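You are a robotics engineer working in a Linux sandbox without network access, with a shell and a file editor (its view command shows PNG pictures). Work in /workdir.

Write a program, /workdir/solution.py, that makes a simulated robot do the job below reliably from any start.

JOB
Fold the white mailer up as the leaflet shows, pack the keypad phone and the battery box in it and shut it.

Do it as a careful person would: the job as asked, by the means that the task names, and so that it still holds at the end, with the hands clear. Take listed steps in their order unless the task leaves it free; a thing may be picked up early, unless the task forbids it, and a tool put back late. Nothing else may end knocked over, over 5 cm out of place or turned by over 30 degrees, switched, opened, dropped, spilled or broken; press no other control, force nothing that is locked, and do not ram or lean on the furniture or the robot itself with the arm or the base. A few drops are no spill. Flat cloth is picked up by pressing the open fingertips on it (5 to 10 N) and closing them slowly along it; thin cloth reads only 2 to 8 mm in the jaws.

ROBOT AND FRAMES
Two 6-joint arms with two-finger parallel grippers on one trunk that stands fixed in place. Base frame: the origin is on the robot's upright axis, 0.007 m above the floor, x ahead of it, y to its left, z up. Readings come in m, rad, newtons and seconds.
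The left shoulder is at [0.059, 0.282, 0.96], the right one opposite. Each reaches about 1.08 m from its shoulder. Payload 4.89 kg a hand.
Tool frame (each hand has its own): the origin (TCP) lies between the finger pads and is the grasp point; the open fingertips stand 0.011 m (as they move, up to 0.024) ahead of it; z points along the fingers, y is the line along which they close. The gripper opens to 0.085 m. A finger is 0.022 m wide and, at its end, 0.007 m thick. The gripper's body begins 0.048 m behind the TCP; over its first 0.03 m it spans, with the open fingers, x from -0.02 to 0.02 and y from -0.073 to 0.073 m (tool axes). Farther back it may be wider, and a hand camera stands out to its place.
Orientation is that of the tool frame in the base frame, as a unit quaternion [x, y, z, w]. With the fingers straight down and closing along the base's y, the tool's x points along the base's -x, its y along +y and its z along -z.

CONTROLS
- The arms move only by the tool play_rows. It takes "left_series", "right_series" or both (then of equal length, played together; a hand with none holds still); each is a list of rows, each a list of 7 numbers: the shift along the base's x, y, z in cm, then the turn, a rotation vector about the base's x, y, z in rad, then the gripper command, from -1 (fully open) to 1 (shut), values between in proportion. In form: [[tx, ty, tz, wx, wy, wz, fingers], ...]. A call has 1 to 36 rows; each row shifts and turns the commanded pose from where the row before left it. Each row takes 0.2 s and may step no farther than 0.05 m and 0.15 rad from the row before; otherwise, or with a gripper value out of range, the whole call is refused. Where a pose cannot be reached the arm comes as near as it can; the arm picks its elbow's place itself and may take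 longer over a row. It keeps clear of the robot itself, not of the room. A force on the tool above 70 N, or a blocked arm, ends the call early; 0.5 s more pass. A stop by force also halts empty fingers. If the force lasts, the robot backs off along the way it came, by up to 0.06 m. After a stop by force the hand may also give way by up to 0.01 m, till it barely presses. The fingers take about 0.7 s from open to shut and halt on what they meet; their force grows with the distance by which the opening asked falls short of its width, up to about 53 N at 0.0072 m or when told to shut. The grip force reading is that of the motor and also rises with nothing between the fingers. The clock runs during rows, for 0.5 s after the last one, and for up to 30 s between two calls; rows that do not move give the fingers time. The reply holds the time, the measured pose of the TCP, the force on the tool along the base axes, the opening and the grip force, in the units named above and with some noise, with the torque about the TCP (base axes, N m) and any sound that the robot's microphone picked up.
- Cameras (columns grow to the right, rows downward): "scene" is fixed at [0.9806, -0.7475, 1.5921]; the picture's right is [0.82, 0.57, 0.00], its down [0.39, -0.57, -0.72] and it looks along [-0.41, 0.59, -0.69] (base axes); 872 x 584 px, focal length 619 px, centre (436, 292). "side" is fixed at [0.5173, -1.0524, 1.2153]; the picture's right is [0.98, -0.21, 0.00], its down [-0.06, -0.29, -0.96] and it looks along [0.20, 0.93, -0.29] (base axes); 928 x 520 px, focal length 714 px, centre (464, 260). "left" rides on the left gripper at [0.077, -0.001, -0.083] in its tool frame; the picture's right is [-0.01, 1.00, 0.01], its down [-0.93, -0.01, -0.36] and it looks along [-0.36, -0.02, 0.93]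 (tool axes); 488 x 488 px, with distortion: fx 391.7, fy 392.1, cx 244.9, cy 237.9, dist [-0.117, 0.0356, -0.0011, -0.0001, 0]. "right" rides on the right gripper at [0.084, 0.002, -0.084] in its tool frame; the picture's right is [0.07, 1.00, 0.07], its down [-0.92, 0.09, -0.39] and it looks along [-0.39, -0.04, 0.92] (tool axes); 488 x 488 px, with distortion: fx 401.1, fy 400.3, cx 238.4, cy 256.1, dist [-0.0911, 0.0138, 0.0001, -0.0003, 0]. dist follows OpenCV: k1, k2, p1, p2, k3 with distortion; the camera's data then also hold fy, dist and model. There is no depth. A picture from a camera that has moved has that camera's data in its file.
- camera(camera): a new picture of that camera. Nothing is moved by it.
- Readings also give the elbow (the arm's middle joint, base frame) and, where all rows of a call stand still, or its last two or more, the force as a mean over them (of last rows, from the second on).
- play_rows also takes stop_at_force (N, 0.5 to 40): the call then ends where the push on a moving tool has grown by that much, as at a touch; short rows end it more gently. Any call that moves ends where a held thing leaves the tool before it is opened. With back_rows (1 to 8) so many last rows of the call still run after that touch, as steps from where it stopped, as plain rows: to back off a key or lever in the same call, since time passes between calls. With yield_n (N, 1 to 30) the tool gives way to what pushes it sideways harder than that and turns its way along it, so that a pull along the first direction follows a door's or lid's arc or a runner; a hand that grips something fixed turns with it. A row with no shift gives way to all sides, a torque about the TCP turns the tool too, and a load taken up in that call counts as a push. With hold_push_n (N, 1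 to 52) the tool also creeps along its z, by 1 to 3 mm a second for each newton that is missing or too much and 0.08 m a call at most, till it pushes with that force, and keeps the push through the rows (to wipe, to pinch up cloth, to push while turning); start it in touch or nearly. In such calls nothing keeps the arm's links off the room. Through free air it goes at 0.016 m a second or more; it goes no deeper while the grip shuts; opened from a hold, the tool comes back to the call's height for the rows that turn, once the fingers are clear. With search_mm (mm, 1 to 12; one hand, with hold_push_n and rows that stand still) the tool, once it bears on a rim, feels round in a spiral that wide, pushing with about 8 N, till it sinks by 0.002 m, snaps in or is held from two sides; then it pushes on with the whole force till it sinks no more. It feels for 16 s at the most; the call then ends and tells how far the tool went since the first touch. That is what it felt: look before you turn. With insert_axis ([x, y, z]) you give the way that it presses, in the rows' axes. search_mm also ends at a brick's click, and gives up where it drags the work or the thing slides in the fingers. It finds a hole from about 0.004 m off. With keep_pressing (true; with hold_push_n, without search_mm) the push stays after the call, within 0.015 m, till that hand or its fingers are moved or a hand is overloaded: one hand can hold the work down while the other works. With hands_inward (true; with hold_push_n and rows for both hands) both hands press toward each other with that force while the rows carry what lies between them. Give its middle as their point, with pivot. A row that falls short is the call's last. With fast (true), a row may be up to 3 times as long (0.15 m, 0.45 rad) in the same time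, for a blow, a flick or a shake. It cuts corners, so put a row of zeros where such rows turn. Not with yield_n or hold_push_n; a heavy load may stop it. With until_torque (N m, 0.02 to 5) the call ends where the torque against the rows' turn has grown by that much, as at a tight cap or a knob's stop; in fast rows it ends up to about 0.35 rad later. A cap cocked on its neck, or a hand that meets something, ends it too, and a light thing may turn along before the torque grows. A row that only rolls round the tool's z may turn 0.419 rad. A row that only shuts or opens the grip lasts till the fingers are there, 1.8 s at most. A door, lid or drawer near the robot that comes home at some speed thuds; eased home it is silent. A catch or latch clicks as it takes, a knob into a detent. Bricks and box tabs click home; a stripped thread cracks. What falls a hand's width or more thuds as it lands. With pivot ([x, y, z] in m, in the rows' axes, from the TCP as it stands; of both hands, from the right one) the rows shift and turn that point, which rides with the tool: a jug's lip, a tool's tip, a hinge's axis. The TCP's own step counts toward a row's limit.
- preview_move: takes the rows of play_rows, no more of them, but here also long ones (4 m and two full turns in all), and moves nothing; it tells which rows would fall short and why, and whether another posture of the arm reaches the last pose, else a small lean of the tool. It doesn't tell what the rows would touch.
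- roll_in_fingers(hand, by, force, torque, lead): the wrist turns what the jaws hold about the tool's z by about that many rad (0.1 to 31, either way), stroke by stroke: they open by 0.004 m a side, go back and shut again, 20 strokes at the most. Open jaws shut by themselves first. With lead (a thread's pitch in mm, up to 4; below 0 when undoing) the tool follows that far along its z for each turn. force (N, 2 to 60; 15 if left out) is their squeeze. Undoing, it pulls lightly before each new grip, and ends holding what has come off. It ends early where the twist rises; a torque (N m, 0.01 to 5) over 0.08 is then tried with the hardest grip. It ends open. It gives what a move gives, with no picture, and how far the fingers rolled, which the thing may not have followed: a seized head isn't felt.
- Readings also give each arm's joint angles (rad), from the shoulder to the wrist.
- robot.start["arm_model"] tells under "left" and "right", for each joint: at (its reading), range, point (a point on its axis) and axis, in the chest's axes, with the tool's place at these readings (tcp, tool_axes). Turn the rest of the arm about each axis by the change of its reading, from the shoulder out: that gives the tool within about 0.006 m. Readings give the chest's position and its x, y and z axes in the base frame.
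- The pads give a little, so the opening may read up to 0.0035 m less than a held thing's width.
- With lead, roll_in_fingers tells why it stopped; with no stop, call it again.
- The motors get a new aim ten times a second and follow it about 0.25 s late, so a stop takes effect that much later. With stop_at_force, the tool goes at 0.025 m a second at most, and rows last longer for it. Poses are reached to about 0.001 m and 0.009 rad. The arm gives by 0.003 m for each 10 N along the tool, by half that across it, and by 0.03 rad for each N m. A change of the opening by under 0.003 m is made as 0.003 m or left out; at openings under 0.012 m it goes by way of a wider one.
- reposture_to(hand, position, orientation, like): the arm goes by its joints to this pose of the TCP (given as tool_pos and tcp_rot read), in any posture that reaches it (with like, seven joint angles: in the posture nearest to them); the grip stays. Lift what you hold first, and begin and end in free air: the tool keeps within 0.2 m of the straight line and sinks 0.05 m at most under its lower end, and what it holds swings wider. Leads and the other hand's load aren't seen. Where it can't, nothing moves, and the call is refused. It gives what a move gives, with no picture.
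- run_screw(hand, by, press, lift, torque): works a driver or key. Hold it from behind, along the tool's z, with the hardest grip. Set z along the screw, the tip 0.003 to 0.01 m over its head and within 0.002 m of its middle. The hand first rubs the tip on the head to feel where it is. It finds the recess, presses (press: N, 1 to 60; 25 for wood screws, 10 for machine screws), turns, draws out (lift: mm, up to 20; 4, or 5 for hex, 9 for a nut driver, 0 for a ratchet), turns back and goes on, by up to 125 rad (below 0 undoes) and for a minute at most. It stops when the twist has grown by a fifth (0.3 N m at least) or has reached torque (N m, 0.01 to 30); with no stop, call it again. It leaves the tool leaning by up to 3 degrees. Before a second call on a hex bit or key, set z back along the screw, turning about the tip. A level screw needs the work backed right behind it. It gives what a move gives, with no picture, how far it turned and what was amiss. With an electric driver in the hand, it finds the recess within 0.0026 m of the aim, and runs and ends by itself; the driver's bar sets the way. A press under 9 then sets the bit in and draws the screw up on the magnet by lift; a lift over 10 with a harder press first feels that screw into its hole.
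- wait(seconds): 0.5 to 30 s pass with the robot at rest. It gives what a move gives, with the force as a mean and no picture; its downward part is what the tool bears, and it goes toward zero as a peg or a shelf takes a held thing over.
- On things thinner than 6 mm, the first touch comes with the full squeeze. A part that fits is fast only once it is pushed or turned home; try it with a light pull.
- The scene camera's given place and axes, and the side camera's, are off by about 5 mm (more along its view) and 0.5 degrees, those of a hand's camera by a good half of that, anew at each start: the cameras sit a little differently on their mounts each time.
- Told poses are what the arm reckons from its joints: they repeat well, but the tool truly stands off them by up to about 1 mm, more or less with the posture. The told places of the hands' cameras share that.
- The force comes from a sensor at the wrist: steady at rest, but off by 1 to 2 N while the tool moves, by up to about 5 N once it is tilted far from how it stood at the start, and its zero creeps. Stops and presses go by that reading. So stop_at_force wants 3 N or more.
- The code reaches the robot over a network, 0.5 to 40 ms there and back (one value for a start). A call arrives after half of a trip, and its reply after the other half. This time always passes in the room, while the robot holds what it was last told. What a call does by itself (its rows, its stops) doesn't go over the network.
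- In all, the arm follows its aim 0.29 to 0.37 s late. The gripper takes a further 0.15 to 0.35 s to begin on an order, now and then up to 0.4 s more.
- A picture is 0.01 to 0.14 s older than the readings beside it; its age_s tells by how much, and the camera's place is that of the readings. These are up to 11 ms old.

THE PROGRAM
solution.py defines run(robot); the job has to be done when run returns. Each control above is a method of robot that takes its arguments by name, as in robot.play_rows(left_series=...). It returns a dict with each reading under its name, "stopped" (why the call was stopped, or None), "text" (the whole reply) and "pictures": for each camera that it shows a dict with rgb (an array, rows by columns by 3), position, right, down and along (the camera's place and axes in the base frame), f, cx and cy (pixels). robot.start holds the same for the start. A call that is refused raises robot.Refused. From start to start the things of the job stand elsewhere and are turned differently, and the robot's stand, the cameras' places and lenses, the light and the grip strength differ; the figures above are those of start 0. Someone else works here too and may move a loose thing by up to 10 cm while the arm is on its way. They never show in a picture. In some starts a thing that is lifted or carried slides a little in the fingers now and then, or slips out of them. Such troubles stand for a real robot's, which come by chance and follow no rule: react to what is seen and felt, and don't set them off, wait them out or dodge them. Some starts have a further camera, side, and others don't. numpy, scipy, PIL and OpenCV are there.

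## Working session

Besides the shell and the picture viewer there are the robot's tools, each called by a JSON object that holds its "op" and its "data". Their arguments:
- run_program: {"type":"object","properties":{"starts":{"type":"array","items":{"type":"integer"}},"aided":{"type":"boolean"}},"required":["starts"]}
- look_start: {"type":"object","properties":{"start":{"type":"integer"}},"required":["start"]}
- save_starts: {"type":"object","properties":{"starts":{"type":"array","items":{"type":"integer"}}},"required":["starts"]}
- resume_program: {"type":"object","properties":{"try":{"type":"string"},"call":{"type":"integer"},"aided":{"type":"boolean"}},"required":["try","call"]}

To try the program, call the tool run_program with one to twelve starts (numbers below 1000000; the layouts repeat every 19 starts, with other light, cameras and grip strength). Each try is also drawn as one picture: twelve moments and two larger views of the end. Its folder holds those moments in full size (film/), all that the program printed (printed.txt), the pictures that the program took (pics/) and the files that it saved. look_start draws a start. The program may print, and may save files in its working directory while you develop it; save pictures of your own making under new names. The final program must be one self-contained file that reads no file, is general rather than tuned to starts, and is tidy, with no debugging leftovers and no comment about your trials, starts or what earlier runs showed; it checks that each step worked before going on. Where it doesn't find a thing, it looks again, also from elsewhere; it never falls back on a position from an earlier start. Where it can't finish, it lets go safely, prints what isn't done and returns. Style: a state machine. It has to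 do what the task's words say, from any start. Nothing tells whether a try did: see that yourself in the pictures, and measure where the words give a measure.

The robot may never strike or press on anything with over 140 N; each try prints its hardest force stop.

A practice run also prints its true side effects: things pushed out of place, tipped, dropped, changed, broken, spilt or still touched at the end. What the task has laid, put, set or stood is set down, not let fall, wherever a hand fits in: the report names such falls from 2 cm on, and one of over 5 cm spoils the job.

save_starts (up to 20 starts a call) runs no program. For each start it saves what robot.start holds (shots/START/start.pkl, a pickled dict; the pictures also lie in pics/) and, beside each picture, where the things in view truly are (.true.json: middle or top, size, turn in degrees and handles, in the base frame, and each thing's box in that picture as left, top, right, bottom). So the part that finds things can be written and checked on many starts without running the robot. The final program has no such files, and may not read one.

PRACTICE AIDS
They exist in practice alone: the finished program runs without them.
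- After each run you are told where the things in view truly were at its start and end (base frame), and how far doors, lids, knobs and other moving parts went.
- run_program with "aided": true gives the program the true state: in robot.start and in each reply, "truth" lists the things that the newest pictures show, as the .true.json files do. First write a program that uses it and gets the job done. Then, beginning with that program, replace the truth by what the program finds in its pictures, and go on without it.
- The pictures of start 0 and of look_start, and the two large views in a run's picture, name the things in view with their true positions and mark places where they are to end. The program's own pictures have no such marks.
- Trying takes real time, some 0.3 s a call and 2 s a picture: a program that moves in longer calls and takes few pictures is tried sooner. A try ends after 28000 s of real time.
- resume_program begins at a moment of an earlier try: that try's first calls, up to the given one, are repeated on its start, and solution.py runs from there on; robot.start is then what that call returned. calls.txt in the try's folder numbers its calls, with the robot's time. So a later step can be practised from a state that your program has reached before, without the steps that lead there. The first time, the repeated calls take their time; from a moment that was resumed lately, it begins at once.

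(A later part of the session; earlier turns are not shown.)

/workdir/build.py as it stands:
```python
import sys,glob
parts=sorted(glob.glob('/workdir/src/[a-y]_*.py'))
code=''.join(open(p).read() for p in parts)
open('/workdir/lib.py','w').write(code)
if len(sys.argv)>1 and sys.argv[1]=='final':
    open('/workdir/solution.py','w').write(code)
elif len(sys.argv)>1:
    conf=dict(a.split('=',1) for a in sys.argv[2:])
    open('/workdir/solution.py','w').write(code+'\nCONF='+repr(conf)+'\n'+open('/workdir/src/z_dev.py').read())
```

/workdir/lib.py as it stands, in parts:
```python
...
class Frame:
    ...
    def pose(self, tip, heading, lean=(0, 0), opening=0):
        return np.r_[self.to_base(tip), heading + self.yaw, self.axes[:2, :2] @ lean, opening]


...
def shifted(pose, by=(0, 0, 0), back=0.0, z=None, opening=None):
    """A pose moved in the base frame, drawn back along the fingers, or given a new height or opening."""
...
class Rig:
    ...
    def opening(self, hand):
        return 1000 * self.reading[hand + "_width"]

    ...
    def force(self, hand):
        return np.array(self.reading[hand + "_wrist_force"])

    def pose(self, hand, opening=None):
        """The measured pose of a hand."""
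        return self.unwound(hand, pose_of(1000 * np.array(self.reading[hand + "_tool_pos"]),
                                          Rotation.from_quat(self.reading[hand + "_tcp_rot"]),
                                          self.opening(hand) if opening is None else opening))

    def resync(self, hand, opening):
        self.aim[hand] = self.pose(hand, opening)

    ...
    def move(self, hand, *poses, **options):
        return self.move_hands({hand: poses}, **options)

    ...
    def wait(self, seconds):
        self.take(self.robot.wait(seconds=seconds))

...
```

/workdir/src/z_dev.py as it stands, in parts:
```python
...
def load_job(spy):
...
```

```bash
cd /workdir && for r in 054 055 056 057 058 059; do echo "## $r"; cat runs/${r}_start10/log.txt | cut -c1-900 | head -14; done; for s in 0 2 5 7 8 10 14 16; do echo "## $s"; grep -h "grip_gently\|items" runs/053_start$s/log.txt | tail -5 | cut -c1-130; done
```

```text
## 054
begin 19:30:04
ask 55.3 w 55.20 g 0.1 F [-0.1 -0.4  0.4] t611.0  []
ask 54.7 w 55.20 g 0.1 F [-0.1 -0.8  0.7] t613.9  []
ask 54.1 w 54.70 g 0.8 F [-0.3 -0.3  0.8] t616.5  []
ask 53.5 w 54.70 g 2.7 F [-0.1 -0.2  1.1] t619.4  []
ask 52.9 w 59.20 g 1.9 F [0.2 0.5 1.1] t622.8 stopped in row 2 (left hand): the held thing left the tool; the commanded pose is now the measured one ['heard: crack']
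real 11 19:30:15
## 055
begin 19:32:04
ask 60.0 w 60.50 g 0.0 F [-0.3 -0.4  0.9] t610.0 
ask 53.6 w 54.40 g 3.7 F [-0.4  0.3  1. ] t611.2 
  wait w 54.40 g 4.0 F [-0.4  0.4  1.3] t612.2 
  wait w 54.40 g 3.3 F [-0.8 -0.1  1.2] t614.7 
ask 60.0 w 60.00 g 0.0 F [-0.6  0.1  0.5] t616.2 
ask 53.3 w 54.40 g 3.7 F [-0.7  0.1  1.1] t617.7 
  wait w 54.40 g 4.4 F [-0.3  0.2  0.8] t618.7 
  wait w 54.40 g 3.8 F [-0.6  0.2  1. ] t621.2 
ask 60.0 w 60.00 g 0.2 F [-0.5  0.2  0.6] t622.6 
ask 53.0 w 54.40 g 4.6 F [-0.6  0.3  0.5] t623.9 
  wait w 54.40 g 4.3 F [-0.5  0.3  0.9] t624.9 
  wait w 54.40 g 4.8 F [-0.6  0.3  0.8] t627.4 
ask 60.0 w 60.00 g 0.0 F [-0.6  0.5  0.4] t628.9 
## 056
begin 19:33:08
{'name': 'battery box', 'centre': [0.507, 0.475, 0.756], 'size': [0.055, 0.089, 0.018], 'yaw': 99.0, 'tilt': 0, 'foot_top_z': [0.747, 0.765]}
ask 52.7 w 54.70 g 0.1 F [-0.9 -0.1  0.7] t610.5 ['heard: crack', 'stopped in row 2 (left hand): the held thing left the tool; the commanded pose is now the measured one']
{'name': 'battery box', 'centre': [0.507, 0.475, 0.756], 'size': [0.055, 0.089, 0.018], 'yaw': 99.0, 'tilt': 0, 'foot_top_z': [0.747, 0.765]}
wait w 51.50 g 0.0 F [-0.8  0.   0.8] t612.1 
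ask 62.0 w 61.60 g 0.0 F [-0.7  0.1  0.8] t613.8 
{'name': 'battery box', 'centre': [0.507, 0.475, 0.756], 'size': [0.055, 0.089, 0.018], 'yaw': 99.0, 'tilt': 0, 'foot_top_z': [0.747, 0.765]}
real 6 19:33:14
## 057
begin 19:33:54
12 4 ..S(56.3)w(52.5)w(51.5)w(52.0)w(52.0)w(52.8)w(52.0)w(52.0)w(52.8)w(52.0)w(52.0)w(51.5)w(52.5)w(51.5)w(52.0)w(52.8)w(52.8)w(52.0)w(52.0)w(52.8)w(52.0)w(52.0)w(52.0)w(53.1)w(52.0)w(52.0)w(52.0)w(53.1)w(53.1)w(51.5)w(52.5)w(52.0)w(52.8)w(52.8)w(52.8)w(52.0)w(52.8)w(52.8)w(52.0)w(52.8)w(52.0)w(52.0)w(52.8) None
0 4 w(52.8)w(51.5).w(52.5)w(52.0)w(52.8)w(52.8)w(52.0)w(52.8)w(52.8)w(52.8)w(52.8)w(52.5)w(52.0)w(53.1)w(52.0)w(53.1)w(52.0)w(53.1)w(52.0)w(53.1)w(53.1)w(52.0)w(52.0)w(52.0)w(53.1)w(53.1)w(52.0)w(52.0)w(52.0)w(52.0)w(53.1)w(53.1)w(52.0)w(53.1)w(52.0)w(53.1)w(53.1)w(53.1)w(53.1)w(53.1)w(52.0)w(52.0)w(52.0)w(53.1) None
25 4 w(52.0)w(53.1)w(53.1)w(52.0)w(51.5)w(52.5)w(52.5)w(52.5)w(52.0)w(52.0)w(52.8)w(52.8)w(52.0)w(52.0)w(52.0)w(52.0)w(52.8)w(52.0)w(52.0)w(52.8)w(53.1)w(53.1)w(52.0)w(53.1)w(51.5)w(52.5)w(52.5)w(52.5)w(52.0)w(52.8)w(52.8)w(52.8)w(52.0)w(52.0)w(52.0)w(52.0)w(52.0)w(52.0)w(52.0)w(52.0)w(52.0)w(52.8)w(52.0)w(52.8)w(52.8) None
0 8 w(52.0)w(52.0)w(52.8)w(52.8)w(51.5).w(52.5)w(52.5)w(52.0)w(52.0)w(52.0)w(52.8)w(52.0)w(52.8)w(51.5)w(52.0)w(52.0)w(52.8)w(52.0)w(52.8)w(52.0)w(52.0)w(52.8)w(51.5)w(52.0)w(52.0)w(52.8)w(52.8)w(52.8)w(52.0)w(52.0)w(52.0)w(52.8)w(52.8)w(52.0)w(52.8)w(52.8)w(52.0)w(52.8)w(52.0)w(52.0)w(52.8)w(51.5)w(52.5)w(52.5) None
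6 4 w(52.5)w(51.5)w(52.8)w(52.8)w(52.8)w(52.0)w(52.0)w(52.8)w(52.8)w(52.0)w(52.8)w(52.8)w(52.0)w(52.5)w(52.5)w(52.5)w(52.5)w(52.5).w(52.0)w(52.8)w(52.0)w(52.8)w(52.0)w(52.0)w(52.8)w(52.8)w(52.0)w(52.0)w(52.8)w(52.0)w(52.0)w(52.0)w(52.8)w(52.0)w(52.8)w(52.0)w(51.5)w(52.0)w(52.0)w(52.8)w(52.0)w(52.8)w(51.5)w(52.5) None
0 2 w(52.5)w(52.0)w(52.0)w(52.0)w(52.0)w(52.8)w(52.8)w(52.0)w(52.5)w(52.0)w(53.1)w(52.0)w(52.0)w(52.0)w(51.5).w(52.5).w(52.5)w(52.5)w(52.0)w(52.0)w(52.0)w(52.0)w(52.8)w(52.0)w(52.8)w(52.0)w(52.8)w(52.8)w(52.0)w(52.8)w(52.0)w(52.0)w(52.0)w(52.0).w(52.0)w(52.0)w(52.0)w(52.8)w(52.0)w(52.0)w(52.0)w(52.0) None
real 625 19:44:19
## 058
begin 19:45:41

ask 54.2: 54.4/3.5 54.7/1.3 54.7/0.5 
ask 53.9: 54.7/2.8 54.7/1.1 54.7/2.9 54.7/1.5 54.7/2.9 54.7/1.6 54.7/3.4 54.7/1.1 
ask 53.6: 54.7/3.1 54.7/1.0 54.7/3.0 54.7/1.7 54.4/2.7 54.7/1.0 54.4/3.4 54.7/0.6 54.4/3.7 54.7/1.3 
ask 53.3: 61.1/1.8 EVENT True
go:6 < experiment:9 < run:1910 Trouble()
real 57 19:46:38
## 059
begin 19:47:44

ask 52.7: [1.60] 52.5/38.3/2  sh:3 < experiment:8 < run:1910 KeyError('t')
real 2 19:47:46
## 0
  items batte [640. 410.] 84x54 err [-3.  0.] -0
#252 t544 grip_gently L(-327,-9,3) e(0,0,-1) F(0,0,0) w57
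#253 t545 grip_gently L(-327,-9,3) e(0,0,-1) F(-1,1,0) w54
#254 t546 grip_gently L(-327,-9,3) e(0,0,-1) F(0,1,0) w51
#255 t548 grip_gently L(-327,-9,3) e(0,0,-1) F(0,0,0) w49
## 2
  items batte [ 839. -284.] 81x53 err [-2. -1.] -0
#233 t492 grip_gently R(287,247,4) e(0,0,0) F(0,0,0) w56
#234 t494 grip_gently R(287,247,3) e(0,0,-1) F(0,0,0) w53
#235 t496 grip_gently R(287,247,3) e(0,0,-1) F(0,0,0) w50
#236 t497 grip_gently R(287,247,3) e(0,-1,-1) F(0,-1,0) w48
## 5
  items batte [ 818. -755.] 83x53 err [3. 1.] 0
#316 t689 grip_gently R(641,90,4) e(0,0,0) F(0,0,-1) w57
#317 t690 grip_gently R(641,90,4) e(0,0,0) F(0,0,-1) w53
#318 t692 grip_gently R(641,90,4) e(0,0,0) F(0,0,-1) w50
#319 t693 grip_gently R(641,90,4) e(0,0,0) F(0,1,-1) w49
## 7
  items batte [1022. -334.] 92x57 err [-5.  1.] 0
#281 t607 grip_gently R(324,406,10) e(0,0,0) F(0,0,1) w60
#282 t609 grip_gently R(323,406,10) e(0,0,0) F(0,0,1) w57
#283 t611 grip_gently R(323,406,10) e(0,0,0) F(0,0,1) w54
#284 t612 grip_gently R(323,406,11) e(-1,0,0) F(0,0,1) w52
## 8
  items batte [ 938. -428.] 85x54 err [3. 0.] 0
#268 t588 grip_gently R(345,446,3) e(1,1,-1) F(-1,0,0) w57
#269 t590 grip_gently R(345,446,3) e(1,1,-1) F(-1,-1,0) w54
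#270 t591 grip_gently R(345,446,3) e(0,1,-1) F(-1,-1,0) w52
#271 t592 grip_gently R(345,446,3) e(1,0,-1) F(-1,0,0) w50
## 10
  items batte [509. 475.] 92x56 err [-2. -0.] 0
#304 t634 grip_gently L(-311,-204,4) e(0,0,0) F(0,0,1) w59
#305 t635 grip_gently L(-311,-204,3) e(0,0,-1) F(0,0,0) w55
#306 t636 grip_gently L(-311,-204,3) e(0,0,-1) F(0,0,1) w52
#307 t638 grip_gently L(-311,-204,4) e(0,0,0) F(0,0,1) w51
## 14
  items batte [ 868. -504.] 87x56 err [3. 0.] -0
#271 t639 grip_gently R(457,367,3) e(0,1,-1) F(0,0,0) w60
#272 t641 grip_gently R(457,368,3) e(0,1,-1) F(0,0,0) w56
#273 t642 grip_gently R(457,368,3) e(0,1,-1) F(0,-1,0) w53
#274 t644 grip_gently R(458,367,3) e(0,1,-1) F(1,0,-1) w52
## 16
  items batte [376. 284.] 82x52 err [-3. -1.] 1
#247 t540 grip_gently R(18,-267,3) e(0,1,-1) F(1,-1,0) w55
#248 t541 grip_gently R(18,-267,4) e(0,1,0) F(0,-1,0) w52
#249 t543 grip_gently R(19,-268,3) e(1,1,-1) F(1,-1,0) w50
#250 t545 grip_gently R(19,-268,3) e(1,0,-1) F(0,-1,0) w49
```

```bash
cd /workdir && cat > exp.py <<'EOF'
QUIET=1
def experiment(spy):
    job=load_job(spy); rig=job.rig; hand='left'
    rig.resync(hand,56); p0=rig.aim[hand].copy()
    def st():
        r=rig.reading; t=spy.T['battery box']; return f"{rig.opening(hand):.1f}/{r[hand+'_grasp_force']:.1f}"+'C'*('crack' in r['text'])+'S'*bool(r['stopped'])+f" Fz{rig.force(hand)[2]:.1f} rel{(1000*np.array(t['centre'])-rig.pose(hand)[:3]).round()} t{t['tilt']} y{t['yaw']}"
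    for ask,up in((54.4,3.3),(54.1,3.3),(54.1,8),(53.8,3.3),(53.8,8),(53.6,3.3),(53.6,8)):
        rig.move(hand,shifted(p0,opening=ask+up),still=1)
        rig.move(hand,shifted(p0,opening=ask),still=1); print('\nask',ask,up,st())
        rig.wait(1); print('  wait',st())
        rig.move(hand,shifted(p0,(0,0,8),opening=ask),speed=60,still=2); print('  up',st())
        rig.wait(1); print('  wait',st())
        q=shifted(p0,(-60,-30,8),opening=ask); q[3]+=40
        rig.move(hand,q,shifted(p0,(0,0,8),opening=ask),still=1); print('  swung',st())
        rig.move(hand,shifted(p0,opening=ask),speed=25,still=1); print('  down',st())
EOF
python3 build.py dev load=053_start10:277 n=287 exp=exp.py
```

```text
(no output)
```

{"op": "resume_program", "data": {"try": "053_start10", "call": 287, "aided": true}}

```text
start 10: the program ran to its end; ended at 687 s after 49 calls; force stops 0; side effects: pk battery is still touched; picture: runs/062_start10/film.png
truly, at the start (base frame, m): white mailer middle [0.727, 0.19, 0.749], turned 101.0 degrees; keypad phone middle [0.957, -0.03, 0.755], turned 146.0 degrees; white mailer inside top [0.723, 0.189, 0.75], turned 101.0 degrees; battery box middle [0.507, 0.475, 0.756], turned 99.0 degrees; white mailer right lid wing middle [0.544, 0.259, 0.749], turned to 0.0 degrees (shut 90.0, open 0.0); white mailer right back ear middle [0.624, 0.285, 0.749], turned to 0.0 degrees (shut 90.0, open 0.0); white mailer right inner wall middle [0.69, 0.375, 0.749], turned to 0.0 degrees (shut 90.0, open 0.0); white mailer right wall top middle [0.696, 0.343, 0.749], turned to 0.0 degrees (shut 90.0, open 0.0); white mailer tuck flap middle [0.488, 0.142, 0.749], turned to -0.0 degrees (shut 90.0, open 0.0); white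 mailer lid middle [0.565, 0.158, 0.749], turned to -0.0 degrees (shut 90.0, open 0.0); white mailer right outer wall middle [0.703, 0.311, 0.749], turned to -0.0 degrees (shut 90.0, open 0.0); white mailer back wall middle [0.645, 0.174, 0.749], turned to -0.0 degrees (shut 90.0, open 0.0)
truly, at the end (base frame, m): white mailer middle [0.644, 0.128, 0.749], turned -102.0 degrees; keypad phone middle [0.64, 0.127, 0.758], turned 168.0 degrees; white mailer inside top [0.648, 0.127, 0.75], turned -102.0 degrees; battery box middle [0.517, 0.477, 0.756], turned 99.0 degrees; white mailer right lid wing middle [0.693, 0.012, 0.858], turned to 1.4 degrees (shut 90.0, open 0.0); white mailer right wall top middle [0.625, 0.04, 0.808], turned to 88.3 degrees (shut 90.0, open 0.0); white mailer tuck flap middle [0.74, 0.108, 0.931], turned to 1.1 degrees (shut 90.0, open 0.0); white mailer right outer wall middle [0.625, 0.037, 0.778], turned to 89.5 degrees (shut 90.0, open 0.0); white mailer left outer wall middle [0.664, 0.22, 0.778], turned to 89.5 degrees (shut 90.0, open 0.0); white mailer lid middle [0.715, 0.113, 0.857], turned to -18.5 degrees (shut 90.0, open 0.0); white mailer left wall top middle [0.663, 0.216, 0.808], turned to 93.5 degrees (shut 90.0, open 0.0); white mailer left inner wall middle [0.662, 0.213, 0.778], turned to 85.8 degrees (shut 90.0, open 0.0); white mailer left back ear middle [0.693, 0.21, 0.777], turned to 89.5 degrees (shut 90.0, open 0.0); white mailer front wall middle [0.591, 0.14, 0.778], turned to 89.7 degrees (shut 90.0, open 0.0); white mailer back wall middle [0.698, 0.117, 0.778], turned to 89.0 degrees (shut 90.0, open 0.0); white mailer left lid wing middle [0.737, 0.214, 0.858], turned to 1.3 degrees (shut 90.0, open 0.0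)
truly, parts that move: white mailer right lid wing turns from 90 (shut) to 0 (open) degrees: 0 at the start, 0 to 1.4 on the way, 1.4 at the end; white mailer right back ear turns from 90 (shut) to 0 (open) degrees: 0 at the start, 0 to 0 on the way, 0 at the end; white mailer right inner wall turns from 90 (shut) to 0 (open) degrees: 0 at the start, 0 to 0 on the way, 0 at the end; white mailer right wall top turns from 90 (shut) to 0 (open) degrees: 0 at the start, 0 to 88.3 on the way, 88.3 at the end; white mailer tuck flap turns from 90 (shut) to 0 (open) degrees: -0 at the start, -0 to 1.1 on the way, 1.1 at the end; white mailer lid turns from 90 (shut) to 0 (open) degrees: -0 at the start, -18.5 to -0 on the way, -18.5 at the end; white mailer right outer wall turns from 90 (shut) to 0 (open) degrees: -0 at the start, -0 to 89.5 on the way, 89.5 at the end; white mailer back wall turns from 90 (shut) to 0 (open) degrees: -0 at the start, -0 to 89 on the way, 89 at the end
```

```bash
cd /workdir && cat $(ls -d runs/* | tail -1)/log.txt
```

```text
begin 19:56:38

ask 54.4 3.3 56.3/0.0 Fz0.4 rel[-2. -0.  4.] t0 y99.0
#290 t612 wait box(1,0,1 -0/0) F=90 B=89 L=-18 T=1 lbe=90 lo=90 ro=90 lt=94 rt=88 li=86 lw=1 rw=1
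  wait 56.3/0.1 Fz0.4 rel[-2. -0.  4.] t0 y99.0
  up 56.3/0.0 Fz0.4 rel[-2. -0. -4.] t0 y99.0
#292 t615 wait
  wait 56.3/0.0 Fz0.5 rel[-2. -0. -4.] t0 y99.0
  swung 54.1/5.3 Fz0.0 rel[ 4.  1. -4.] t0 y98.0
  down 53.6/6.0 Fz7.5 rel[3. 1. 3.] t0 y99.0

ask 54.1 3.3 54.4/0.0 Fz1.2 rel[4. 1. 5.] t0 y99.0
#297 t623 wait
  wait 54.4/0.0 Fz1.1 rel[4. 1. 5.] t0 y99.0
  up 54.4/0.1 Fz0.0 rel[ 4.  0. -4.] t0 y99.0
#299 t626 wait
  wait 54.4/0.0 Fz0.1 rel[ 4.  0. -4.] t0 y99.0
  swung 54.7/1.2 Fz0.6 rel[ 4.  1. -3.] t0 y100.0
  down 54.4/0.5 Fz1.8 rel[5. 1. 4.] t0 y99.0

ask 54.1 8 54.4/0.0 Fz0.5 rel[5. 0. 4.] t0 y99.0
#304 t635 wait
  wait 54.4/0.1 Fz0.6 rel[5. 0. 4.] t0 y99.0
  up 54.4/0.1 Fz-0.2 rel[ 5.  1. -4.] t0 y99.0
#306 t638 wait
  wait 54.4/0.1 Fz0.0 rel[ 5.  1. -4.] t0 y99.0
  swung 54.7/0.4 Fz0.6 rel[ 6.  1. -3.] t0 y100.0
  down 54.4/0.0 Fz1.8 rel[6. 1. 4.] t0 y99.0

ask 53.8 3.3 54.4/0.1 Fz2.0 rel[6. 1. 5.] t0 y99.0
#311 t647 wait
  wait 54.4/0.0 Fz1.8 rel[6. 1. 5.] t0 y99.0
  up 54.4/0.1 Fz0.7 rel[ 6.  1. -3.] t0 y99.0
#313 t650 wait
  wait 54.4/0.1 Fz0.7 rel[ 6.  1. -3.] t0 y99.0
  swung 54.7/0.3 Fz0.4 rel[ 8.  1. -3.] t0 y100.0
  down 54.4/0.0 Fz1.1 rel[8. 1. 4.] t0 y99.0

ask 53.8 8 54.4/0.1 Fz1.5 rel[8. 1. 4.] t0 y99.0
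#318 t658 wait
  wait 54.4/0.0 Fz1.7 rel[8. 1. 4.] t0 y99.0
  up 54.4/0.1 Fz0.6 rel[ 8.  1. -4.] t0 y99.0
#320 t661 wait
  wait 54.4/0.0 Fz0.8 rel[ 8.  1. -4.] t0 y99.0
  swung 54.7/0.3 Fz0.7 rel[ 8.  1. -4.] t0 y100.0
  down 54.4/0.1 Fz1.3 rel[8. 1. 4.] t0 y99.0

ask 53.6 3.3 54.1/2.2 Fz1.3 rel[8. 2. 4.] t0 y99.0
#325 t669 wait
  wait 54.1/2.1 Fz1.4 rel[8. 2. 4.] t0 y99.0
  up 54.1/2.0 Fz0.6 rel[8. 1. 4.] t0 y99.0
#327 t672 wait
  wait 54.1/2.1 Fz0.7 rel[8. 1. 4.] t0 y99.0
  swung 54.1/2.1 Fz0.7 rel[8. 2. 5.] t0 y99.0
  down 54.1/2.2 Fz1.7 rel[8. 1. 4.] t0 y99.0

ask 53.6 8 54.1/1.1 Fz0.8 rel[8. 1. 4.] t0 y99.0
#332 t680 wait
  wait 54.1/0.6 Fz0.8 rel[8. 1. 4.] t0 y99.0
  up 54.1/1.0 Fz0.4 rel[8. 1. 4.] t3 y98.0
#334 t683 wait
  wait 54.1/0.9 Fz0.1 rel[8. 1. 4.] t3 y98.0
  swung 54.1/1.0 Fz0.4 rel[9. 2. 4.] t3 y99.0
  down 54.1/0.8 Fz2.2 rel[8. 1. 4.] t0 y99.0
real 70 19:57:48
```

```bash
cd /workdir && cat src/d_table.py && cat src/f_poses.py
```

```text
# ---------------------------------------------------------------- the table and what lies on it

class Table:
    """The top round the flat blank. Its near edge and its ends are frames with y pointing over the top."""

    def __init__(self, views, blank):
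        self.chart = chart = Chart(*WORK_AREA, blank.origin[2], 3)
        local = blank.to_local(chart.points).reshape(-1, 2)
        card = np.any([panel.covers(local) for panel in PANELS.values()], 0).reshape(chart.points.shape[:2])
        card = ndimage.binary_dilation(card, iterations=4)
        layers = []
        for view in views:
            colours, seen = chart.draw(view)
            logs = cv2.GaussianBlur(np.log(colours + 8), (0, 0), 0.8)
            layers.append((logs, seen & ~card, seen & view.camera.is_bare(colours)))
        middle = blank.to_base((0, WALL_Y, 0))
        edge = self.best_border(layers, middle, np.arange(-80, 80, 0.5), np.arange(20, 400, 3.0), 450)[1]
        ends = [self.best_border(layers, edge.to_base((0, 200, 0)), edge.yaw + turn + np.arange(-1, 1.1, 0.5),
                                 np.arange(100, 750, 3.0), 200) for turn in (0, 180)]
        self.edges = [edge] + [end for clarity, end in ends if clarity > 0.25]
        bare = ndimage.binary_closing(np.any([top for _, _, top in layers], 0) | card, iterations=3)
        depth = self.depth(chart.points)
        self.room = chart.cell * ndimage.distance_transform_edt(
            ndimage.binary_fill_holes((bare | (depth < 15)) & (depth > -280)))

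    def best_border(self, layers, point, normals, depths, half_length):
        """The straight line, at one of the depths short of the point, along which the top most clearly ends."""
        best = -1.0, None
        for normal in normals:
            feet = point[:2] - depths[:, None] * unit(normal)
            line = feet[:, None] + np.arange(-half_length, half_length, 6)[:, None] * unit(normal - 90)
            near, far, farther = (self.chart.cells(line + by * unit(normal)) for by in (-4, 4, 10))
            total, count = 0, 0
            for logs, seen, top in layers:
                step = np.linalg.norm(logs[far] - logs[near], axis=-1)
                total = total + step / (step + 0.4) * (seen[near] & seen[far] & top[farther])
                count = count + seen[near]
            score = total.sum(1) / (count.sum(1) + half_length / 6)
            if score.max() > best[0]:
                best = score.max(), Frame(*feet[score.argmax()], point[2], normal - 90)
        return best

    def depth(self, points):
        """How far points lie within the edges."""
        return np.min([edge.to_local(points)[..., 1] for edge in self.edges], 0)

    def room_at(self, points):
        """How far points are from what stands at the back of the top."""
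        return self.room[self.chart.cells(points)]


class Item:
    """A thing to pack: its frame stands on the table under its middle, with x along its length."""

    HEIGHT = 17.0

    def __init__(self, frame, length, width):
        self.frame, self.length, self.width = frame, length, width

    def distance(self, points):
        """How far points lie outside its footprint."""
        beyond = np.abs(self.frame.to_local(points)) - (self.length / 2, self.width / 2)
        return np.linalg.norm(np.maximum(beyond, 0), axis=-1)


ITEM_LENGTHS = {"phone": (88, 140), "battery box": (66, 110)}
ITEM_WIDTHS = (32, 72)


def has_colour_of(name, colours):
    red, green, blue = np.moveaxis(colours + 8, -1, 0)
    if name == "phone":
        return (blue > 1.2 * red) & (blue > 1.1 * green) & (red < 110)
    return (green > 1.3 * red) & (green > 1.1 * blue)


def find_item(view, name, z, table):
    """The named thing lying on the table at height z, or None."""
    chart = Chart(*WORK_AREA, z + Item.HEIGHT / 2, 1.5)
    colours, seen = chart.draw(view)
    coloured = has_colour_of(name, colours) & seen
    if name == "phone":
        dark = colours[..., 0] < 0.4 * np.percentile(view.rgb[..., 0], 75)
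        coloured = ndimage.binary_dilation(ndimage.binary_opening(coloured), iterations=8, mask=coloured | dark & seen)
    coloured = cv2.morphologyEx(np.uint8(coloured), cv2.MORPH_CLOSE, np.ones((7, 7)))
    best = 0.75, None
    for contour in cv2.findContours(coloured, cv2.RETR_EXTERNAL, cv2.CHAIN_APPROX_SIMPLE)[0]:
        centre, cells, angle = rect = cv2.minAreaRect(contour)
        frame = Frame(*(chart.low + chart.cell * np.array(centre)), z, angle + 90 * (cells[1] > cells[0]))
        slant = np.abs(frame.to_local(view.eye)) / (view.eye[2] - z)
        length, width = chart.cell * (np.sort(cells)[::-1] + 1) - 0.8 * Item.HEIGHT * slant
        corners = np.c_[chart.low + chart.cell * cv2.boxPoints(rect), [chart.z] * 4]
        sized = ITEM_LENGTHS[name][0] < length < ITEM_LENGTHS[name][1] and ITEM_WIDTHS[0] < width < ITEM_WIDTHS[1]
        on_table = min(table.depth(frame.origin), table.room_at(frame.origin)) > 0
        if sized and on_table and view.shows(view.project(corners), 4).all():
            squareness = cv2.contourArea(cv2.convexHull(contour)) / np.prod(cells)
            if squareness > best[0]:
                best = squareness, Item(frame, length, width)
    return best[1]


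def lies_inside(view, name, box):
    """Whether the named thing shows through the opening of the folded box."""
    opening = np.stack(np.meshgrid(np.arange(-78, 79), np.arange(-46, 47), RIM_Z), -1)[:, :, 0]
    pixels = view.project(box.to_base(opening))
    return np.sum(has_colour_of(name, view.colours(pixels)) & view.shows(pixels)) > 400


# ---------------------------------------------------------------- hand poses at the mailer
# A side is -1 for the mailer's left, which the left hand works, and 1 for its right.

class Poses:
    """Where the fingertips go for each fold, given the mailer's frame and the angles of its folds."""

    def __init__(self, box):
        self.box = box
        self.folds = dict.fromkeys(PANELS, 0.0)

    def is_rolled(self, *sides):
        return all(self.folds["outer", side] > 80 for side in sides)

    def aside(self, side):
        """Where a hand waits beside the mailer, with its camera on it."""
        tip = (side * 200, -40, 270) if self.is_rolled(-1, 1) else (side * 180, -70, 200)
        return self.box.pose(tip, FRONT, (side * 32, -8))

    def pitched(self, pose, y, z, angle):
        """A pose turned toward the front about a line that runs along the mailer's x."""
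        tcp, rot = tool_of(pose)
        pivot = self.box.to_base((0, y, z))
        turn = Rotation.from_rotvec(angle * self.box.axes[:, 0], degrees=True)
        return pose_of(pivot + turn.apply(tcp - pivot), turn * rot, pose[6])

    def at_front_edge(self, side, angle, squeeze, drop):
        """The shut fingers against the cut edge of the front wall, pushed toward its crease.

        Their tips reach below the edge by the drop; higher up the fingers are thicker.
        """
        y, z = (WALL_Y, CARD / 2) + (WALL_H - squeeze) * unit(angle) + CARD / 2 * unit(angle - 90)
        return self.box.pose((side * 26, -y - (11 if drop > 4 else 5), z - drop), FRONT + side * 90)

    def pushing(self, out, across, hinge, angle, radius, lean=0.0, side_lean=0.0):
        """The pose in which the shut fingertips' corner lies against the outside of a panel folded to an angle.

        Flat, the panel runs from its hinge (distance, height) in the direction out.
        """
        corner = hinge + radius * unit(angle) + (CARD / 2 + 3) * unit(angle - 90)
        reach, height = corner - 3 * unit(90 - lean) + 8 * unit(-lean)
        sideways = np.abs(unit(out + 90))
        return self.box.pose((*(reach * unit(out) + across * sideways), height), FRONT if out == BACK else out,
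                             lean * unit(out) + side_lean * sideways)

    def under_flap(self, side, angle):
        """Fingertips hooked under the side of the tuck flap, with lid and back wall raised to an angle."""
        y, z = (WALL_Y, 6) + 185 * unit(angle) + np.interp(angle, [0, 90, 130], [0, 12, 6]) * unit(angle - 90)
        x, lean = np.interp(angle, [10, 50, 120], [66, 55, 20]), np.interp(angle, [60, 120], [52, 15])
        return self.box.pose((side * x, y, z), FRONT, (side * lean, np.interp(angle, [50, 80, 120], [0, 10, 0])))

    def behind_ear(self, wall, side, angle):
        """The pose in which the shut fingertips touch the foot of an ear that is folded to an angle."""
        if wall == "front":
            end, radius = -1, 36
            lean = np.interp(angle, [0, 60, 110, 160], [10, 25, 25, 15]), np.interp(angle, [0, 160], [-14, 8])
        else:
            end, radius = 1, np.interp(angle, [20, 90], [42, 36])
            lean = np.interp(angle, [20, 110, 160], [42, 28, 15]), np.interp(angle, [0, 90, 160], [0, -10, -16])
        normal = unit(angle - 90)
        x, y = (EAR_X, -WALL_Y) + radius * unit(angle) + (4.5 + np.abs(normal) @ (5, 8)) * normal
        pose = self.box.pose((side * x, -end * y, CARD + 3), FRONT, (side * lean[0], lean[1]))
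        return shifted(pose, (0, 0, sole(pose)))

    def behind_side(self, side, angle):
        """Shut fingertips against the far end of a side's panels, which rise to 90 degrees and then bend over."""
        lean = np.interp(angle, [15, 50, 110, 170], [0, 20, 15, 5])
        if angle <= 90:
            point = (SIDE_X, CARD / 2) + 111 * unit(angle)
        else:
            point = (SIDE_X, CARD / 2 + WALL_H) + np.interp(angle, [90, 170], [52, 48]) * unit(angle)
        x, z = point + np.interp(angle, [0, 60, 90, 135, 170], [18, 13, 10, 8, 7]) * unit(angle - 90)
        y = np.interp(angle, [14, 35, 90], [-48, -38, 10])
        return self.box.pose((side * x, y, z), FRONT, (side * lean, np.interp(angle, [30, 80], [-40, -35])))

    def astride_side(self, side, angle, slack):
        """One finger outside a side's outer wall, the other on its inner wall, which hangs in by an angle.

        Toward the end the inner finger draws upward, which helps the tabs over the floor.
        """
        lean, radius = np.interp(angle, [-10, 10, 60, 85], [4, 8, 8, 0]), np.interp(angle, [10, 55, 90], [42, 46, 33])
        inner = (SIDE_X - TOP_W, CARD / 2 + WALL_H) - radius * unit(angle) + CARD / 2 * unit(angle + 90)
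        opening = (SIDE_X + CARD / 2 + slack - inner[0]) / cos(lean)
        x, z = inner + opening / 2 * unit(-lean)
        return self.box.pose((side * x, 12, z + 5), FRONT, (side * lean, -35), opening)

    def before_lid(self, side, angle):
        """Shut fingertips against the inside of the lid, which leans back from upright by an angle."""
        return self.pushing(FRONT, side * 20, (-WALL_Y - 2, WALL_H + CARD / 2), 90 + angle, 88, 20 - 0.4 * angle, side * 8)

    def swung(self, pose, lid, flap=0.0):
        """A pose given for the upright lid and flap, as it goes along when they fold by these angles."""
        return self.pitched(self.pitched(pose, WALL_Y, RIM_Z + LID_L, flap), WALL_Y, RIM_Z, lid)

    def astride_flap(self, side, depth, opening, lid, flap=0.0):
        """Fingers over the flap's end by a depth."""
        pose = self.box.pose((side * 38, WALL_Y, RIM_Z + LID_L + FLAP_L - depth), FRONT + side * 90, (side * 8, 0), opening)
        return self.swung(pose, lid, flap)

    def behind_wing(self, side, angle, lid):
        """Shut fingertips against a wing of the lid that is folded to an angle."""
        lean = np.interp(angle, [20, 110, 160], [35, 28, 15]), np.interp(angle, [0, 90, 160], [0, -10, -16])
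        normal = unit(angle - 90)
        x, y = (WING_X, -WALL_Y) + 37 * unit(angle) + (4.5 + np.abs(normal) @ (5, 8)) * normal
        return self.swung(self.box.pose((side * x, -y, RIM_Z + 58), FRONT, (side * lean[0], lean[1])), lid)

    def astride_lid(self, side, lid, flap, lean, slack=0.0, widest=70.0):
        """The front fingertip on the outside of the flap, the back one a slack behind the lid."""
        crease = (WALL_Y, RIM_Z) + LID_L * unit(90 + lid)
        front = crease + 34 * unit(90 + lid + flap) + (CARD / 2 + 5 * max(cos(lid + flap - lean), 0)) * unit(lid + flap)
        opening = min(widest, (CARD / 2 + slack - (front - crease) @ unit(lid)) / cos(lean - lid))
        y, z = front + opening / 2 * unit(lean)
        return self.box.pose((0, y, z), FRONT + side * 90, (side * 3, -lean), opening)

    def on_lid(self, side, lid, distance, opening, lean):
        """The back fingertip on the outside of the lid, at a distance from its hinge."""
        touch = (WALL_Y, RIM_Z) + distance * unit(90 + lid) + CARD / 2 * unit(lid)
        y, z = touch + (5 if opening == 0 else -opening / 2) * unit(lean)
        return self.box.pose((0, y, z), FRONT + side * 90, (side * 3, -lean), opening)
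```

```bash
cd /workdir && cat ed.py; grep -n "fold_front" -A14 runs/053_start14/log.txt | grep -v "^--" | cut -c1-260 | head -50; for s in 0 2 5 7 8 10 16; do echo "## $s"; grep "fold_front\|wait" runs/053_start$s/log.txt | head -5 | cut -c1-160; done
```

```text
def sub(f,a,b,n=1):
    p='/workdir/src/'+[x for x in __import__('os').listdir('/workdir/src') if x.startswith(f+'_')][0]
    s=open(p).read(); assert a in s,('missing',a[:60]); assert n!=1 or s.count(a)==1,('many',a[:60]); open(p,'w').write(s.replace(a,b))
def put(f,code):
    """replace (or append) the methods/functions given in code"""
    import re
    p='/workdir/src/'+[x for x in __import__('os').listdir('/workdir/src') if x.startswith(f+'_')][0]
    s=open(p).read(); code=code.strip('\n')+'\n'; ind=re.match(' *',code).group()
    for blk in re.split(r'\n+(?=%sdef )'%ind,code):
        blk=blk.rstrip('\n')+'\n'; name=re.match(r' *def (\w+)',blk).group(1)
        m=re.search(r'^%sdef %s\(.*\n(?:(?:%s .*)?\n)*'%(ind,name,ind),s,re.M)
        if m:
            old=m.group(); s=s[:m.start()]+blk+old[len(old.rstrip('\n'))+1:]+s[m.end():]
        else: s=s.rstrip('\n')+('\n\n' if ind else '\n\n\n')+blk
    open(p,'w').write(s)
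90:== fold_front 106
91:#107 t231 fold_front lF(2,-1,37) R(46,-139,8) e(1,0,-1) F(0,0,2) box(1,0,1 -0/0)
92:#108 t234 fold_front lF(-2,-2,4) R(45,-26,35) e(0,0,0) F(1,-2,4) box(0,3,1 1/0) F=136 lfe=-4 rfe=-4 lo=0 ro=0 stopped in row 13 (left hand): the force on the tool passed its limit at 70 N (the readings are from after the stop); the commanded pose is now the
93:fold_front: a hand did not get through: stopped in row 13 (left hand): the force on the tool passed its limit at 70 N (the readings are from after the stop); the commanded pose is now the measured one
94-== recover 108
95-#109 t236 withdraw R(55,-39,101) e(0,-1,-2) F(1,0,1) box(2,7,1 4/0) F=70 lfe=-1 rfe=-1
96-#110 t237 let_go L(-40,20,14) e(0,-1,-2) F(0,-1,-1)
97-#111 t239 withdraw L(-67,19,80) e(0,-1,-1) F(0,0,-2)
98-#112 t245 step_aside R(180,-70,200) e(0,0,0) F(2,0,2)
99-#113 t251 step_aside L(-180,-70,200) e(0,0,0) F(0,-1,-1)
100-> obs sup 0.95 2.0s err [-0.3  0.4] -0.1 F=70/70 floor=0 F=70/70 B=27/27
101:== fold_front 117
102-#118 t258 bear_down L(-40,19,40) e(0,1,0) F(-1,0,-1) box(0,0,1 0/0)
103-#119 t261 bear_down L(-40,18,3) e(0,0,15) F(-2,-10,34)
104-#120 t261 bear_down L(-40,19,3) e(0,3,16) F(0,-4,35)
105:#121 t266 fold_front lF(1,-4,35) R(45,-139,9) e(0,0,1) F(0,-1,2)
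106:#122 t269 fold_front lF(0,-2,34) R(45,-24,31) e(0,-3,4) F(1,-11,9) box(0,1,1 0/0) F=143 lfe=-15 rfe=-15 lo=1
107-#123 t276 wait lF(0,-2,34) rF(2,-8,6) box(1,1,1 0/0) F=145 lfe=-25 rfe=-25
108:#124 t278 fold_front lF(0,-2,35) R(45,-89,36) e(0,0,1) F(1,0,2) F=85 lfe=-10 rfe=-10
109-#125 t283 step_aside lF(0,-3,35) R(180,-69,200) e(0,1,0) F(1,-1,2)
110-> obs sup 0.89 1.2s err [-1.2  0.1] 0.2 F=85/85
111-== check 128
112-== fold_back 128
113-#129 t289 bear_down lF(0,-2,35) R(136,-12,43) e(-1,0,0) F(1,0,2) box(1,0,1 -0/0)
114-#130 t291 bear_down lF(0,0,33) R(136,-11,8) e(-1,1,17) F(1,-9,49) box(0,0,1 -0/0) rt=1
115-#131 t292 bear_down lF(0,-1,34) R(136,-11,8) e(-1,3,13) F(-1,-1,37)
116-#132 t294 let_go L(-41,18,16) e(-1,0,0) F(0,-1,-1) rF(-1,-3,38)
117-#133 t299 step_aside L(-181,-70,201) e(-1,0,1) F(0,-1,-2) rF(-1,-2,38) box(1,0,1 -0/0)
118-#134 t306 fold_back L(-66,236,38) e(0,0,1) F(-1,-2,-2) rF(-1,-2,38)
119-#136 t315 fold_back L(-20,-60,152) e(0,0,0) F(0,1,0) rF(-1,-2,38) B=125 L=8 T=2 rbe=-1
120-#137 t318 fold_back L(10,24,35) e(0,2,6) F(1,2,14) rF(-1,-2,37) B=142 L=2 lbe=-10 rbe=-10
121-#138 t325 wait lF(-1,0,9) rF(-1,-2,37) B=145 lbe=-19 rbe=-19
122-#139 t332 fold_back L(-50,153,163) e(0,0,1) F(-1,-2,-2) rF(-1,-3,38) B=84 lbe=-6 rbe=-6
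## 0
== fold_front 103
#104 t214 fold_front L(-44,-140,9) e(1,-1,0) F(0,0,0) rF(-3,-2,36) box(0,1,1 0/0)
#105 t218 fold_front L(-44,-25,31) e(1,-3,4) F(1,-10,9) rF(-2,-1,35) box(0,1,1 -1/0) F=143 lfe=-15 rfe=-15 lo=0 ro=0
#106 t224 wait lF(1,-7,5) rF(-2,0,35) box(0,2,1 -1/0) F=145 lfe=-23 rfe=-23
#107 t226 fold_front L(-45,-89,36) e(0,0,0) F(2,-1,0) rF(-1,0,36) F=84 lfe=-9 rfe=-9
## 2
== fold_front 85
#86 t177 fold_front L(-45,-140,8) e(0,-1,0) F(-2,-2,-2) rF(-2,-2,37) box(-2,0,2 -0/0)
#87 t180 fold_front L(-45,-26,31) e(0,-5,4) F(-1,-13,6) rF(-2,0,36) box(-2,1,2 -0/0) F=142 lfe=-14 rfe=-14 lo=0
#88 t187 wait lF(0,-9,4) rF(-2,0,36) box(-1,1,2 -0/0) F=144 lfe=-20 rfe=-20
#89 t189 fold_front L(-45,-90,36) e(0,-1,1) F(-1,-1,-2) rF(-2,0,36) F=84 lfe=-8 rfe=-8
## 5
== fold_front 163
#164 t350 fold_front lF(-2,-2,34) R(45,-139,8) e(0,0,0) F(-2,1,0) box(1,-1,1 -0/0)
#165 t353 fold_front lF(-1,-1,34) R(44,-24,31) e(-1,-3,3) F(0,-13,9) F=143 lfe=-16 rfe=-16 lo=0 ro=0
#166 t360 wait lF(-1,-1,34) rF(0,-8,4) F=145 lfe=-24 rfe=-24
#167 t362 fold_front lF(-2,-2,35) R(45,-89,35) e(0,0,-1) F(-2,0,0) F=85 lfe=-10 rfe=-10
## 7
== fold_front 133
#134 t279 fold_front L(-45,-139,8) e(0,0,0) F(-2,-1,0) rF(0,-2,37) box(-2,0,1 0/0)
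#135 t282 fold_front L(-45,-24,31) e(0,-3,4) F(0,-10,8) rF(0,-1,36) box(-2,2,1 -1/0) F=142 lfe=-14 rfe=-14 lo=0
#136 t288 wait lF(1,-7,6) rF(0,0,36) F=144 lfe=-21 rfe=-21
#137 t290 fold_front L(-46,-89,35) e(-1,0,0) F(-1,-1,0) rF(0,-1,36) F=84 lfe=-8 rfe=-8
## 8
== fold_front 121
#122 t261 fold_front L(-45,-139,9) e(0,0,1) F(0,0,0) rF(0,1,35) box(0,0,1 0/0)
#123 t264 fold_front L(-45,-24,31) e(0,-3,4) F(-1,-12,9) rF(0,2,35) F=143 lfe=-16 rfe=-16 lo=0
#124 t271 wait lF(0,-8,5) rF(0,3,34) box(-1,1,1 0/0) F=145 lfe=-25 rfe=-25
#125 t273 fold_front L(-44,-89,36) e(1,0,0) F(0,0,0) rF(1,2,35) F=85 lfe=-10 rfe=-10
## 10
== fold_front 130
#131 t264 fold_front L(-45,-139,8) e(0,0,0) F(0,0,1) rF(1,-1,34) box(1,1,1 -0/0)
#132 t267 fold_front L(-44,-24,31) e(1,-3,3) F(0,-10,7) rF(0,0,34) F=142 lfe=-13 rfe=-13 ro=0
#133 t273 wait lF(1,-7,5) rF(0,0,34) F=143 lfe=-19 rfe=-19
#134 t276 fold_front L(-45,-90,36) e(0,0,0) F(0,1,1) rF(1,0,35) F=84 lfe=-7 rfe=-7
## 16
== fold_front 98
#99 t206 fold_front L(-45,-140,8) e(0,0,-1) F(1,0,1) rF(3,-2,33) box(0,0,1 0/0)
#100 t209 fold_front L(-46,-25,30) e(-1,-3,3) F(1,-11,8) rF(2,-1,33) box(-1,2,1 -1/0) F=143 lfe=-16 rfe=-16 lo=0 ro=0
#101 t215 wait lF(-1,-9,5) rF(2,0,33) F=145 lfe=-23 rfe=-23
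#102 t218 fold_front L(-46,-90,35) e(-1,-1,0) F(1,0,1) rF(2,0,33) F=85 lfe=-9 rfe=-9
```

```bash
cd /workdir && cat geo.py st.py; cat arms.py | head -60; grep -n "== fold_front" -A4 runs/052_start16/log.txt | cut -c1-240
```

```text
"""offline clearance checker: gripper vs panels (mailer frame)"""
from lib import *
np.set_printoptions(suppress=True,precision=1,linewidth=200)
O=Frame(0,0,0,0)
def profile(w):
    P={0:[(0,5),(5.9,6.5),(6,12),(36,12),(45,28),(88,61),(105,42),(118,38)],40:[(0,25),(5.9,26.5),(6,32),(36,32),(46,51),(97,67),(112,42),(118,38)],85:[(0,47.5),(5.9,49),(6,54.5),(36,54.5),(47,74),(103,68),(112,42),(118,38)]}
    a,b=(0,40) if w<40 else (40,85); t=(w-a)/(b-a)
    out=(1-t)*np.array(P[a])+t*np.array(P[b])
    return np.vstack([out,[(118,-1),(np.interp(w,[0,85],[73,61]),-1),(np.interp(w,[0,85],[73,61]),12),(37,w/2),(0,w/2)]])
def sdpoly(p,V):
    a=V; e=np.roll(V,-1,0)-V; d=p[:,None]-a
    t=np.clip((d*e).sum(-1)/((e*e).sum(-1)+1e-9),0,1); dist=np.linalg.norm(d-t[...,None]*e,axis=-1).min(1)
    c=((a[:,1]>p[:,None,1])!=((a+e)[:,1]>p[:,None,1]))&(d[...,0]<e[:,0]*d[...,1]/(e[:,1]+1e-12))
    return np.where(c.sum(1)%2,-dist,dist)
def comb(*q):
    q=np.stack(q); return np.linalg.norm(np.maximum(q,0),axis=0)+np.minimum(q.max(0),0)
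def sd(pose,pts):
    l=(pts-pose[:3])@tool_of(pose)[1].as_matrix(); x,y,h=l[:,0],np.abs(l[:,1]),-l[:,2]
    k=24-tip_ahead(pose[6]); H=h+k
    f=comb(sdpoly(np.c_[h,y],profile(pose[6])),np.abs(x)-np.interp(h,[36,38,59,61],[11,14,14,19.5]))
    body=comb(np.hypot(x,y)-38,118-H); box=comb(-57-x,x,y-22,105-H,H-148); cam=comb(x-100,-x,y-22,105-H,H-145)
    return np.min([f,body,box,cam],0),h
GR={n:(lambda g:g[p.covers(g)])(np.vstack([np.mgrid[-220:221:2,-114:272:2].reshape(2,-1).T.astype(float),p.points])) for n,p in PANELS.items()}
def nm(n): return n if isinstance(n,str) else n[0]+'-+'[n[1]>0]
def check(pose,folds,lim=8):
    pl=fold_panels(O,folds); out={}
    for n in PANELS:
        rot,sh=pl[n]; pts=np.c_[GR[n],np.full(len(GR[n]),1.5)]@rot.T+sh
        d,h=sd(pose,pts); i=d.argmin()
        if d[i]-1.5<lim: out[n]=(d[i]-1.5,h[i])
    return out
def show(tag,pose,folds,lim=8):
    print(tag,pose,' '.join(f'{nm(n)}:{d:.0f}@h{h:.0f}' for n,(d,h) in check(pose,folds,lim).items()))
CL=np.mgrid[-60:102:5,-76:77:5,0:260:5].reshape(3,-1).T.astype(float)
def cloud(pose):
    pts=pose[:3]+(CL*(1,1,-1))@tool_of(pose)[1].as_matrix().T; return pts[sd(pose,pts)[0]<0.5]
def hands(a,b): return sd(a,cloud(b))[0].min()
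from lib import *
import lib,glob,pickle,os,sys
np.set_printoptions(suppress=True,precision=2,linewidth=200)
class U(pickle.Unpickler):
    def persistent_load(s,n): return getattr(lib,n)
def state(run,n): return U(open(max(glob.glob(f'runs/{run}/s{n:03d}_*.pkl'),key=os.path.getmtime),'rb')).load()
"""offline two-arm model: record the sequence's poses in the mailer frame, judge working places"""
from lib import *
import pickle,sys
np.set_printoptions(suppress=True,precision=1,linewidth=250)
S=pickle.load(open('lay.pkl','rb'))[0]['start']
class R:
    start=S; Refused=Trouble
rig=Rig(R)
def links(hand,pose):
    tcp,rot=tool_of(pose); up=rot.apply([0,0,-1]); W=tcp+242*up
    out=np.r_[unit(rig.easy_heading(hand,W)-180),0]; lat=np.cross([0,0,1],out)*(1 if hand=='left' else -1)
    a5=np.cross(lat,up); a5*=np.sign(a5@out)/np.linalg.norm(a5)
    P4=W-100*a5; P3=P4+127*lat; B=np.r_[rig.arm_base[hand],rig.shoulder_height]
    d=np.array([(P3-B)@out,P3[2]-B[2]]); D=min(np.hypot(*d),816.9)
    a=bearing(d)+np.degrees(np.arccos(np.clip((425**2+D*D-392**2)/(850*D),-1,1))); E=B+425*(cos(a)*out+sin(a)*np.array([0,0,1]))
    cam=tcp+rot.apply([80,0,-100])
    return [('upper',B-138*lat,E-138*lat,58),('elbow',E-170*lat,E,58),('fore',E-7*lat,P3,42),('w1',P3+20*lat,P4,42),('w2',P4-20*a5,W,42),('tool',W+20*up,tcp+70*up,42),('cam',cam,cam,25),('fing',tcp+70*up,tcp-10*up,14)]
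def seg(a,b,c,d):
    P=np.linspace(a,b,14); r=d-c; t=np.clip((P-c)@r/(r@r+1e-9),0,1); return np.linalg.norm(P-c-t[:,None]*r,axis=1).min()
def record():
    import lib
    rec=[]; job=Job(R); job.box=Frame(0,0,0,0); g=job.rig
    g.within_reach=lambda h,p:p.copy(); g.pose=lambda h,o=None:g.aim[h].copy(); g.force=lambda h:np.ones(3)*2; g.wait=lambda s:0; g.opening=lambda h:6
    def mv(ways,**k):
        for i in range(max(map(len,ways.values()))):
            for h,w in ways.items(): g.aim[h]=w[min(i,len(w)-1)]
            rec.append((job.state,dict(g.aim)))
        g.clicks=2; return True
    g.move_hands=mv; job.observe=lambda *a:0; job.feel_top=lambda h,p:0; job.nearer_side=lambda p:1; lib.print=lambda *a:0
    g.aim={h:job.aside(s) for s,h in HAND_OF_SIDE.items()}
    job.pack=lambda:'check'; job.packed={1,2}; job.stages=stages_led_by(1); job.state='lift_front'
    while job.state: job.advance()
    return rec
def mirror(rec): return [(s,{OTHER[h]:np.r_[-p[0],p[1:3],180-p[3],-p[4],p[5:]] for h,p in a.items()}) for s,a in rec]
def thin(rec):
    out=[]
    for s,a in rec:
        k=np.concatenate([tool_of(a[h])[0]+tool_of(a[h])[1].apply([40,0,-242]) for h in HANDS])
        if all(np.abs(k-o[2]).max()>25 for o in out): out.append((s,a,k))
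    return [o[:2] for o in out]
def judge(rec,fr):
    lean=(0,''); gap=(999,''); own=(999,''); twist=(0,'')
    for s,a in rec:
        Ls={}
        for h,p in a.items():
            q=fr.pose(p[:3],p[3],p[4:6],p[6]); r=rig.within_reach(h,q); Ls[h]=L=links(h,r)
            if p[2]<195: lean=max(lean,(np.hypot(*(r-q)[4:6]),s+h[0]+'-+'[int(rig.stretch(h,q)>.5)]))
            twist=max(twist,(abs(wrap(r[3]-rig.easy_heading(h,L[5][1]))),s+h[0]))
            own=min(own,*[(seg(*L[i][1:3],*L[0][1:3])-L[i][3]-58,s+h[0]+L[i][0]) for i in(4,5,6)])
        gap=min(gap,*[(seg(x[1],x[2],y[1],y[2])-x[3]-y[3],f'{s}:{x[0]}/{y[0]}') for x in Ls['left'] for y in Ls['right'] if not(x[0] in('tool','cam','fing') and y[0] in('tool','cam','fing'))])
    return lean,gap,own,twist
if __name__=='__main__':
    r=thin(record()); print(len(r))
    for x,y,yaw in [(551,33,-110),(520,0,-90),(600,0,-90),(680,0,-90),(600,100,-90),(600,100,-105),(600,100,-120),(655,155,-120),(655,155,-105),(600,0,-110),(600,0,-130),(560,150,-100),(560,150,-115),(560,220,-120),(600,100,-70),(700,80,-110)]:
        for n,q in(('R',r),('L',mirror(r))): print(x,y,yaw,n,' | '.join(f'{a:.0f} {b}' for a,b in judge(q,Frame(x,y,735,yaw))))
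81:== fold_front 98
82-#99 t184 fold_front L(-44,-140,8) e(1,-1,0) F(0,0,2) rF(0,0,23) box(-1,0,1 -0/0)
83-#100 t187 fold_front L(-44,-27,36) e(0,0,0) F(0,-1,4) box(-1,2,1 -0/0) F=137 lfe=-6 rfe=-6 stopped in row 13 (right hand): the force on the tool passed its limit at 70 N (the readings are from after the stop); the commanded pose is now t
84-fold_front: a hand did not get through: stopped in row 13 (right hand): the force on the tool passed its limit at 70 N (the readings are from after the stop); the commanded pose is now the measured one
85-== recover 100
```

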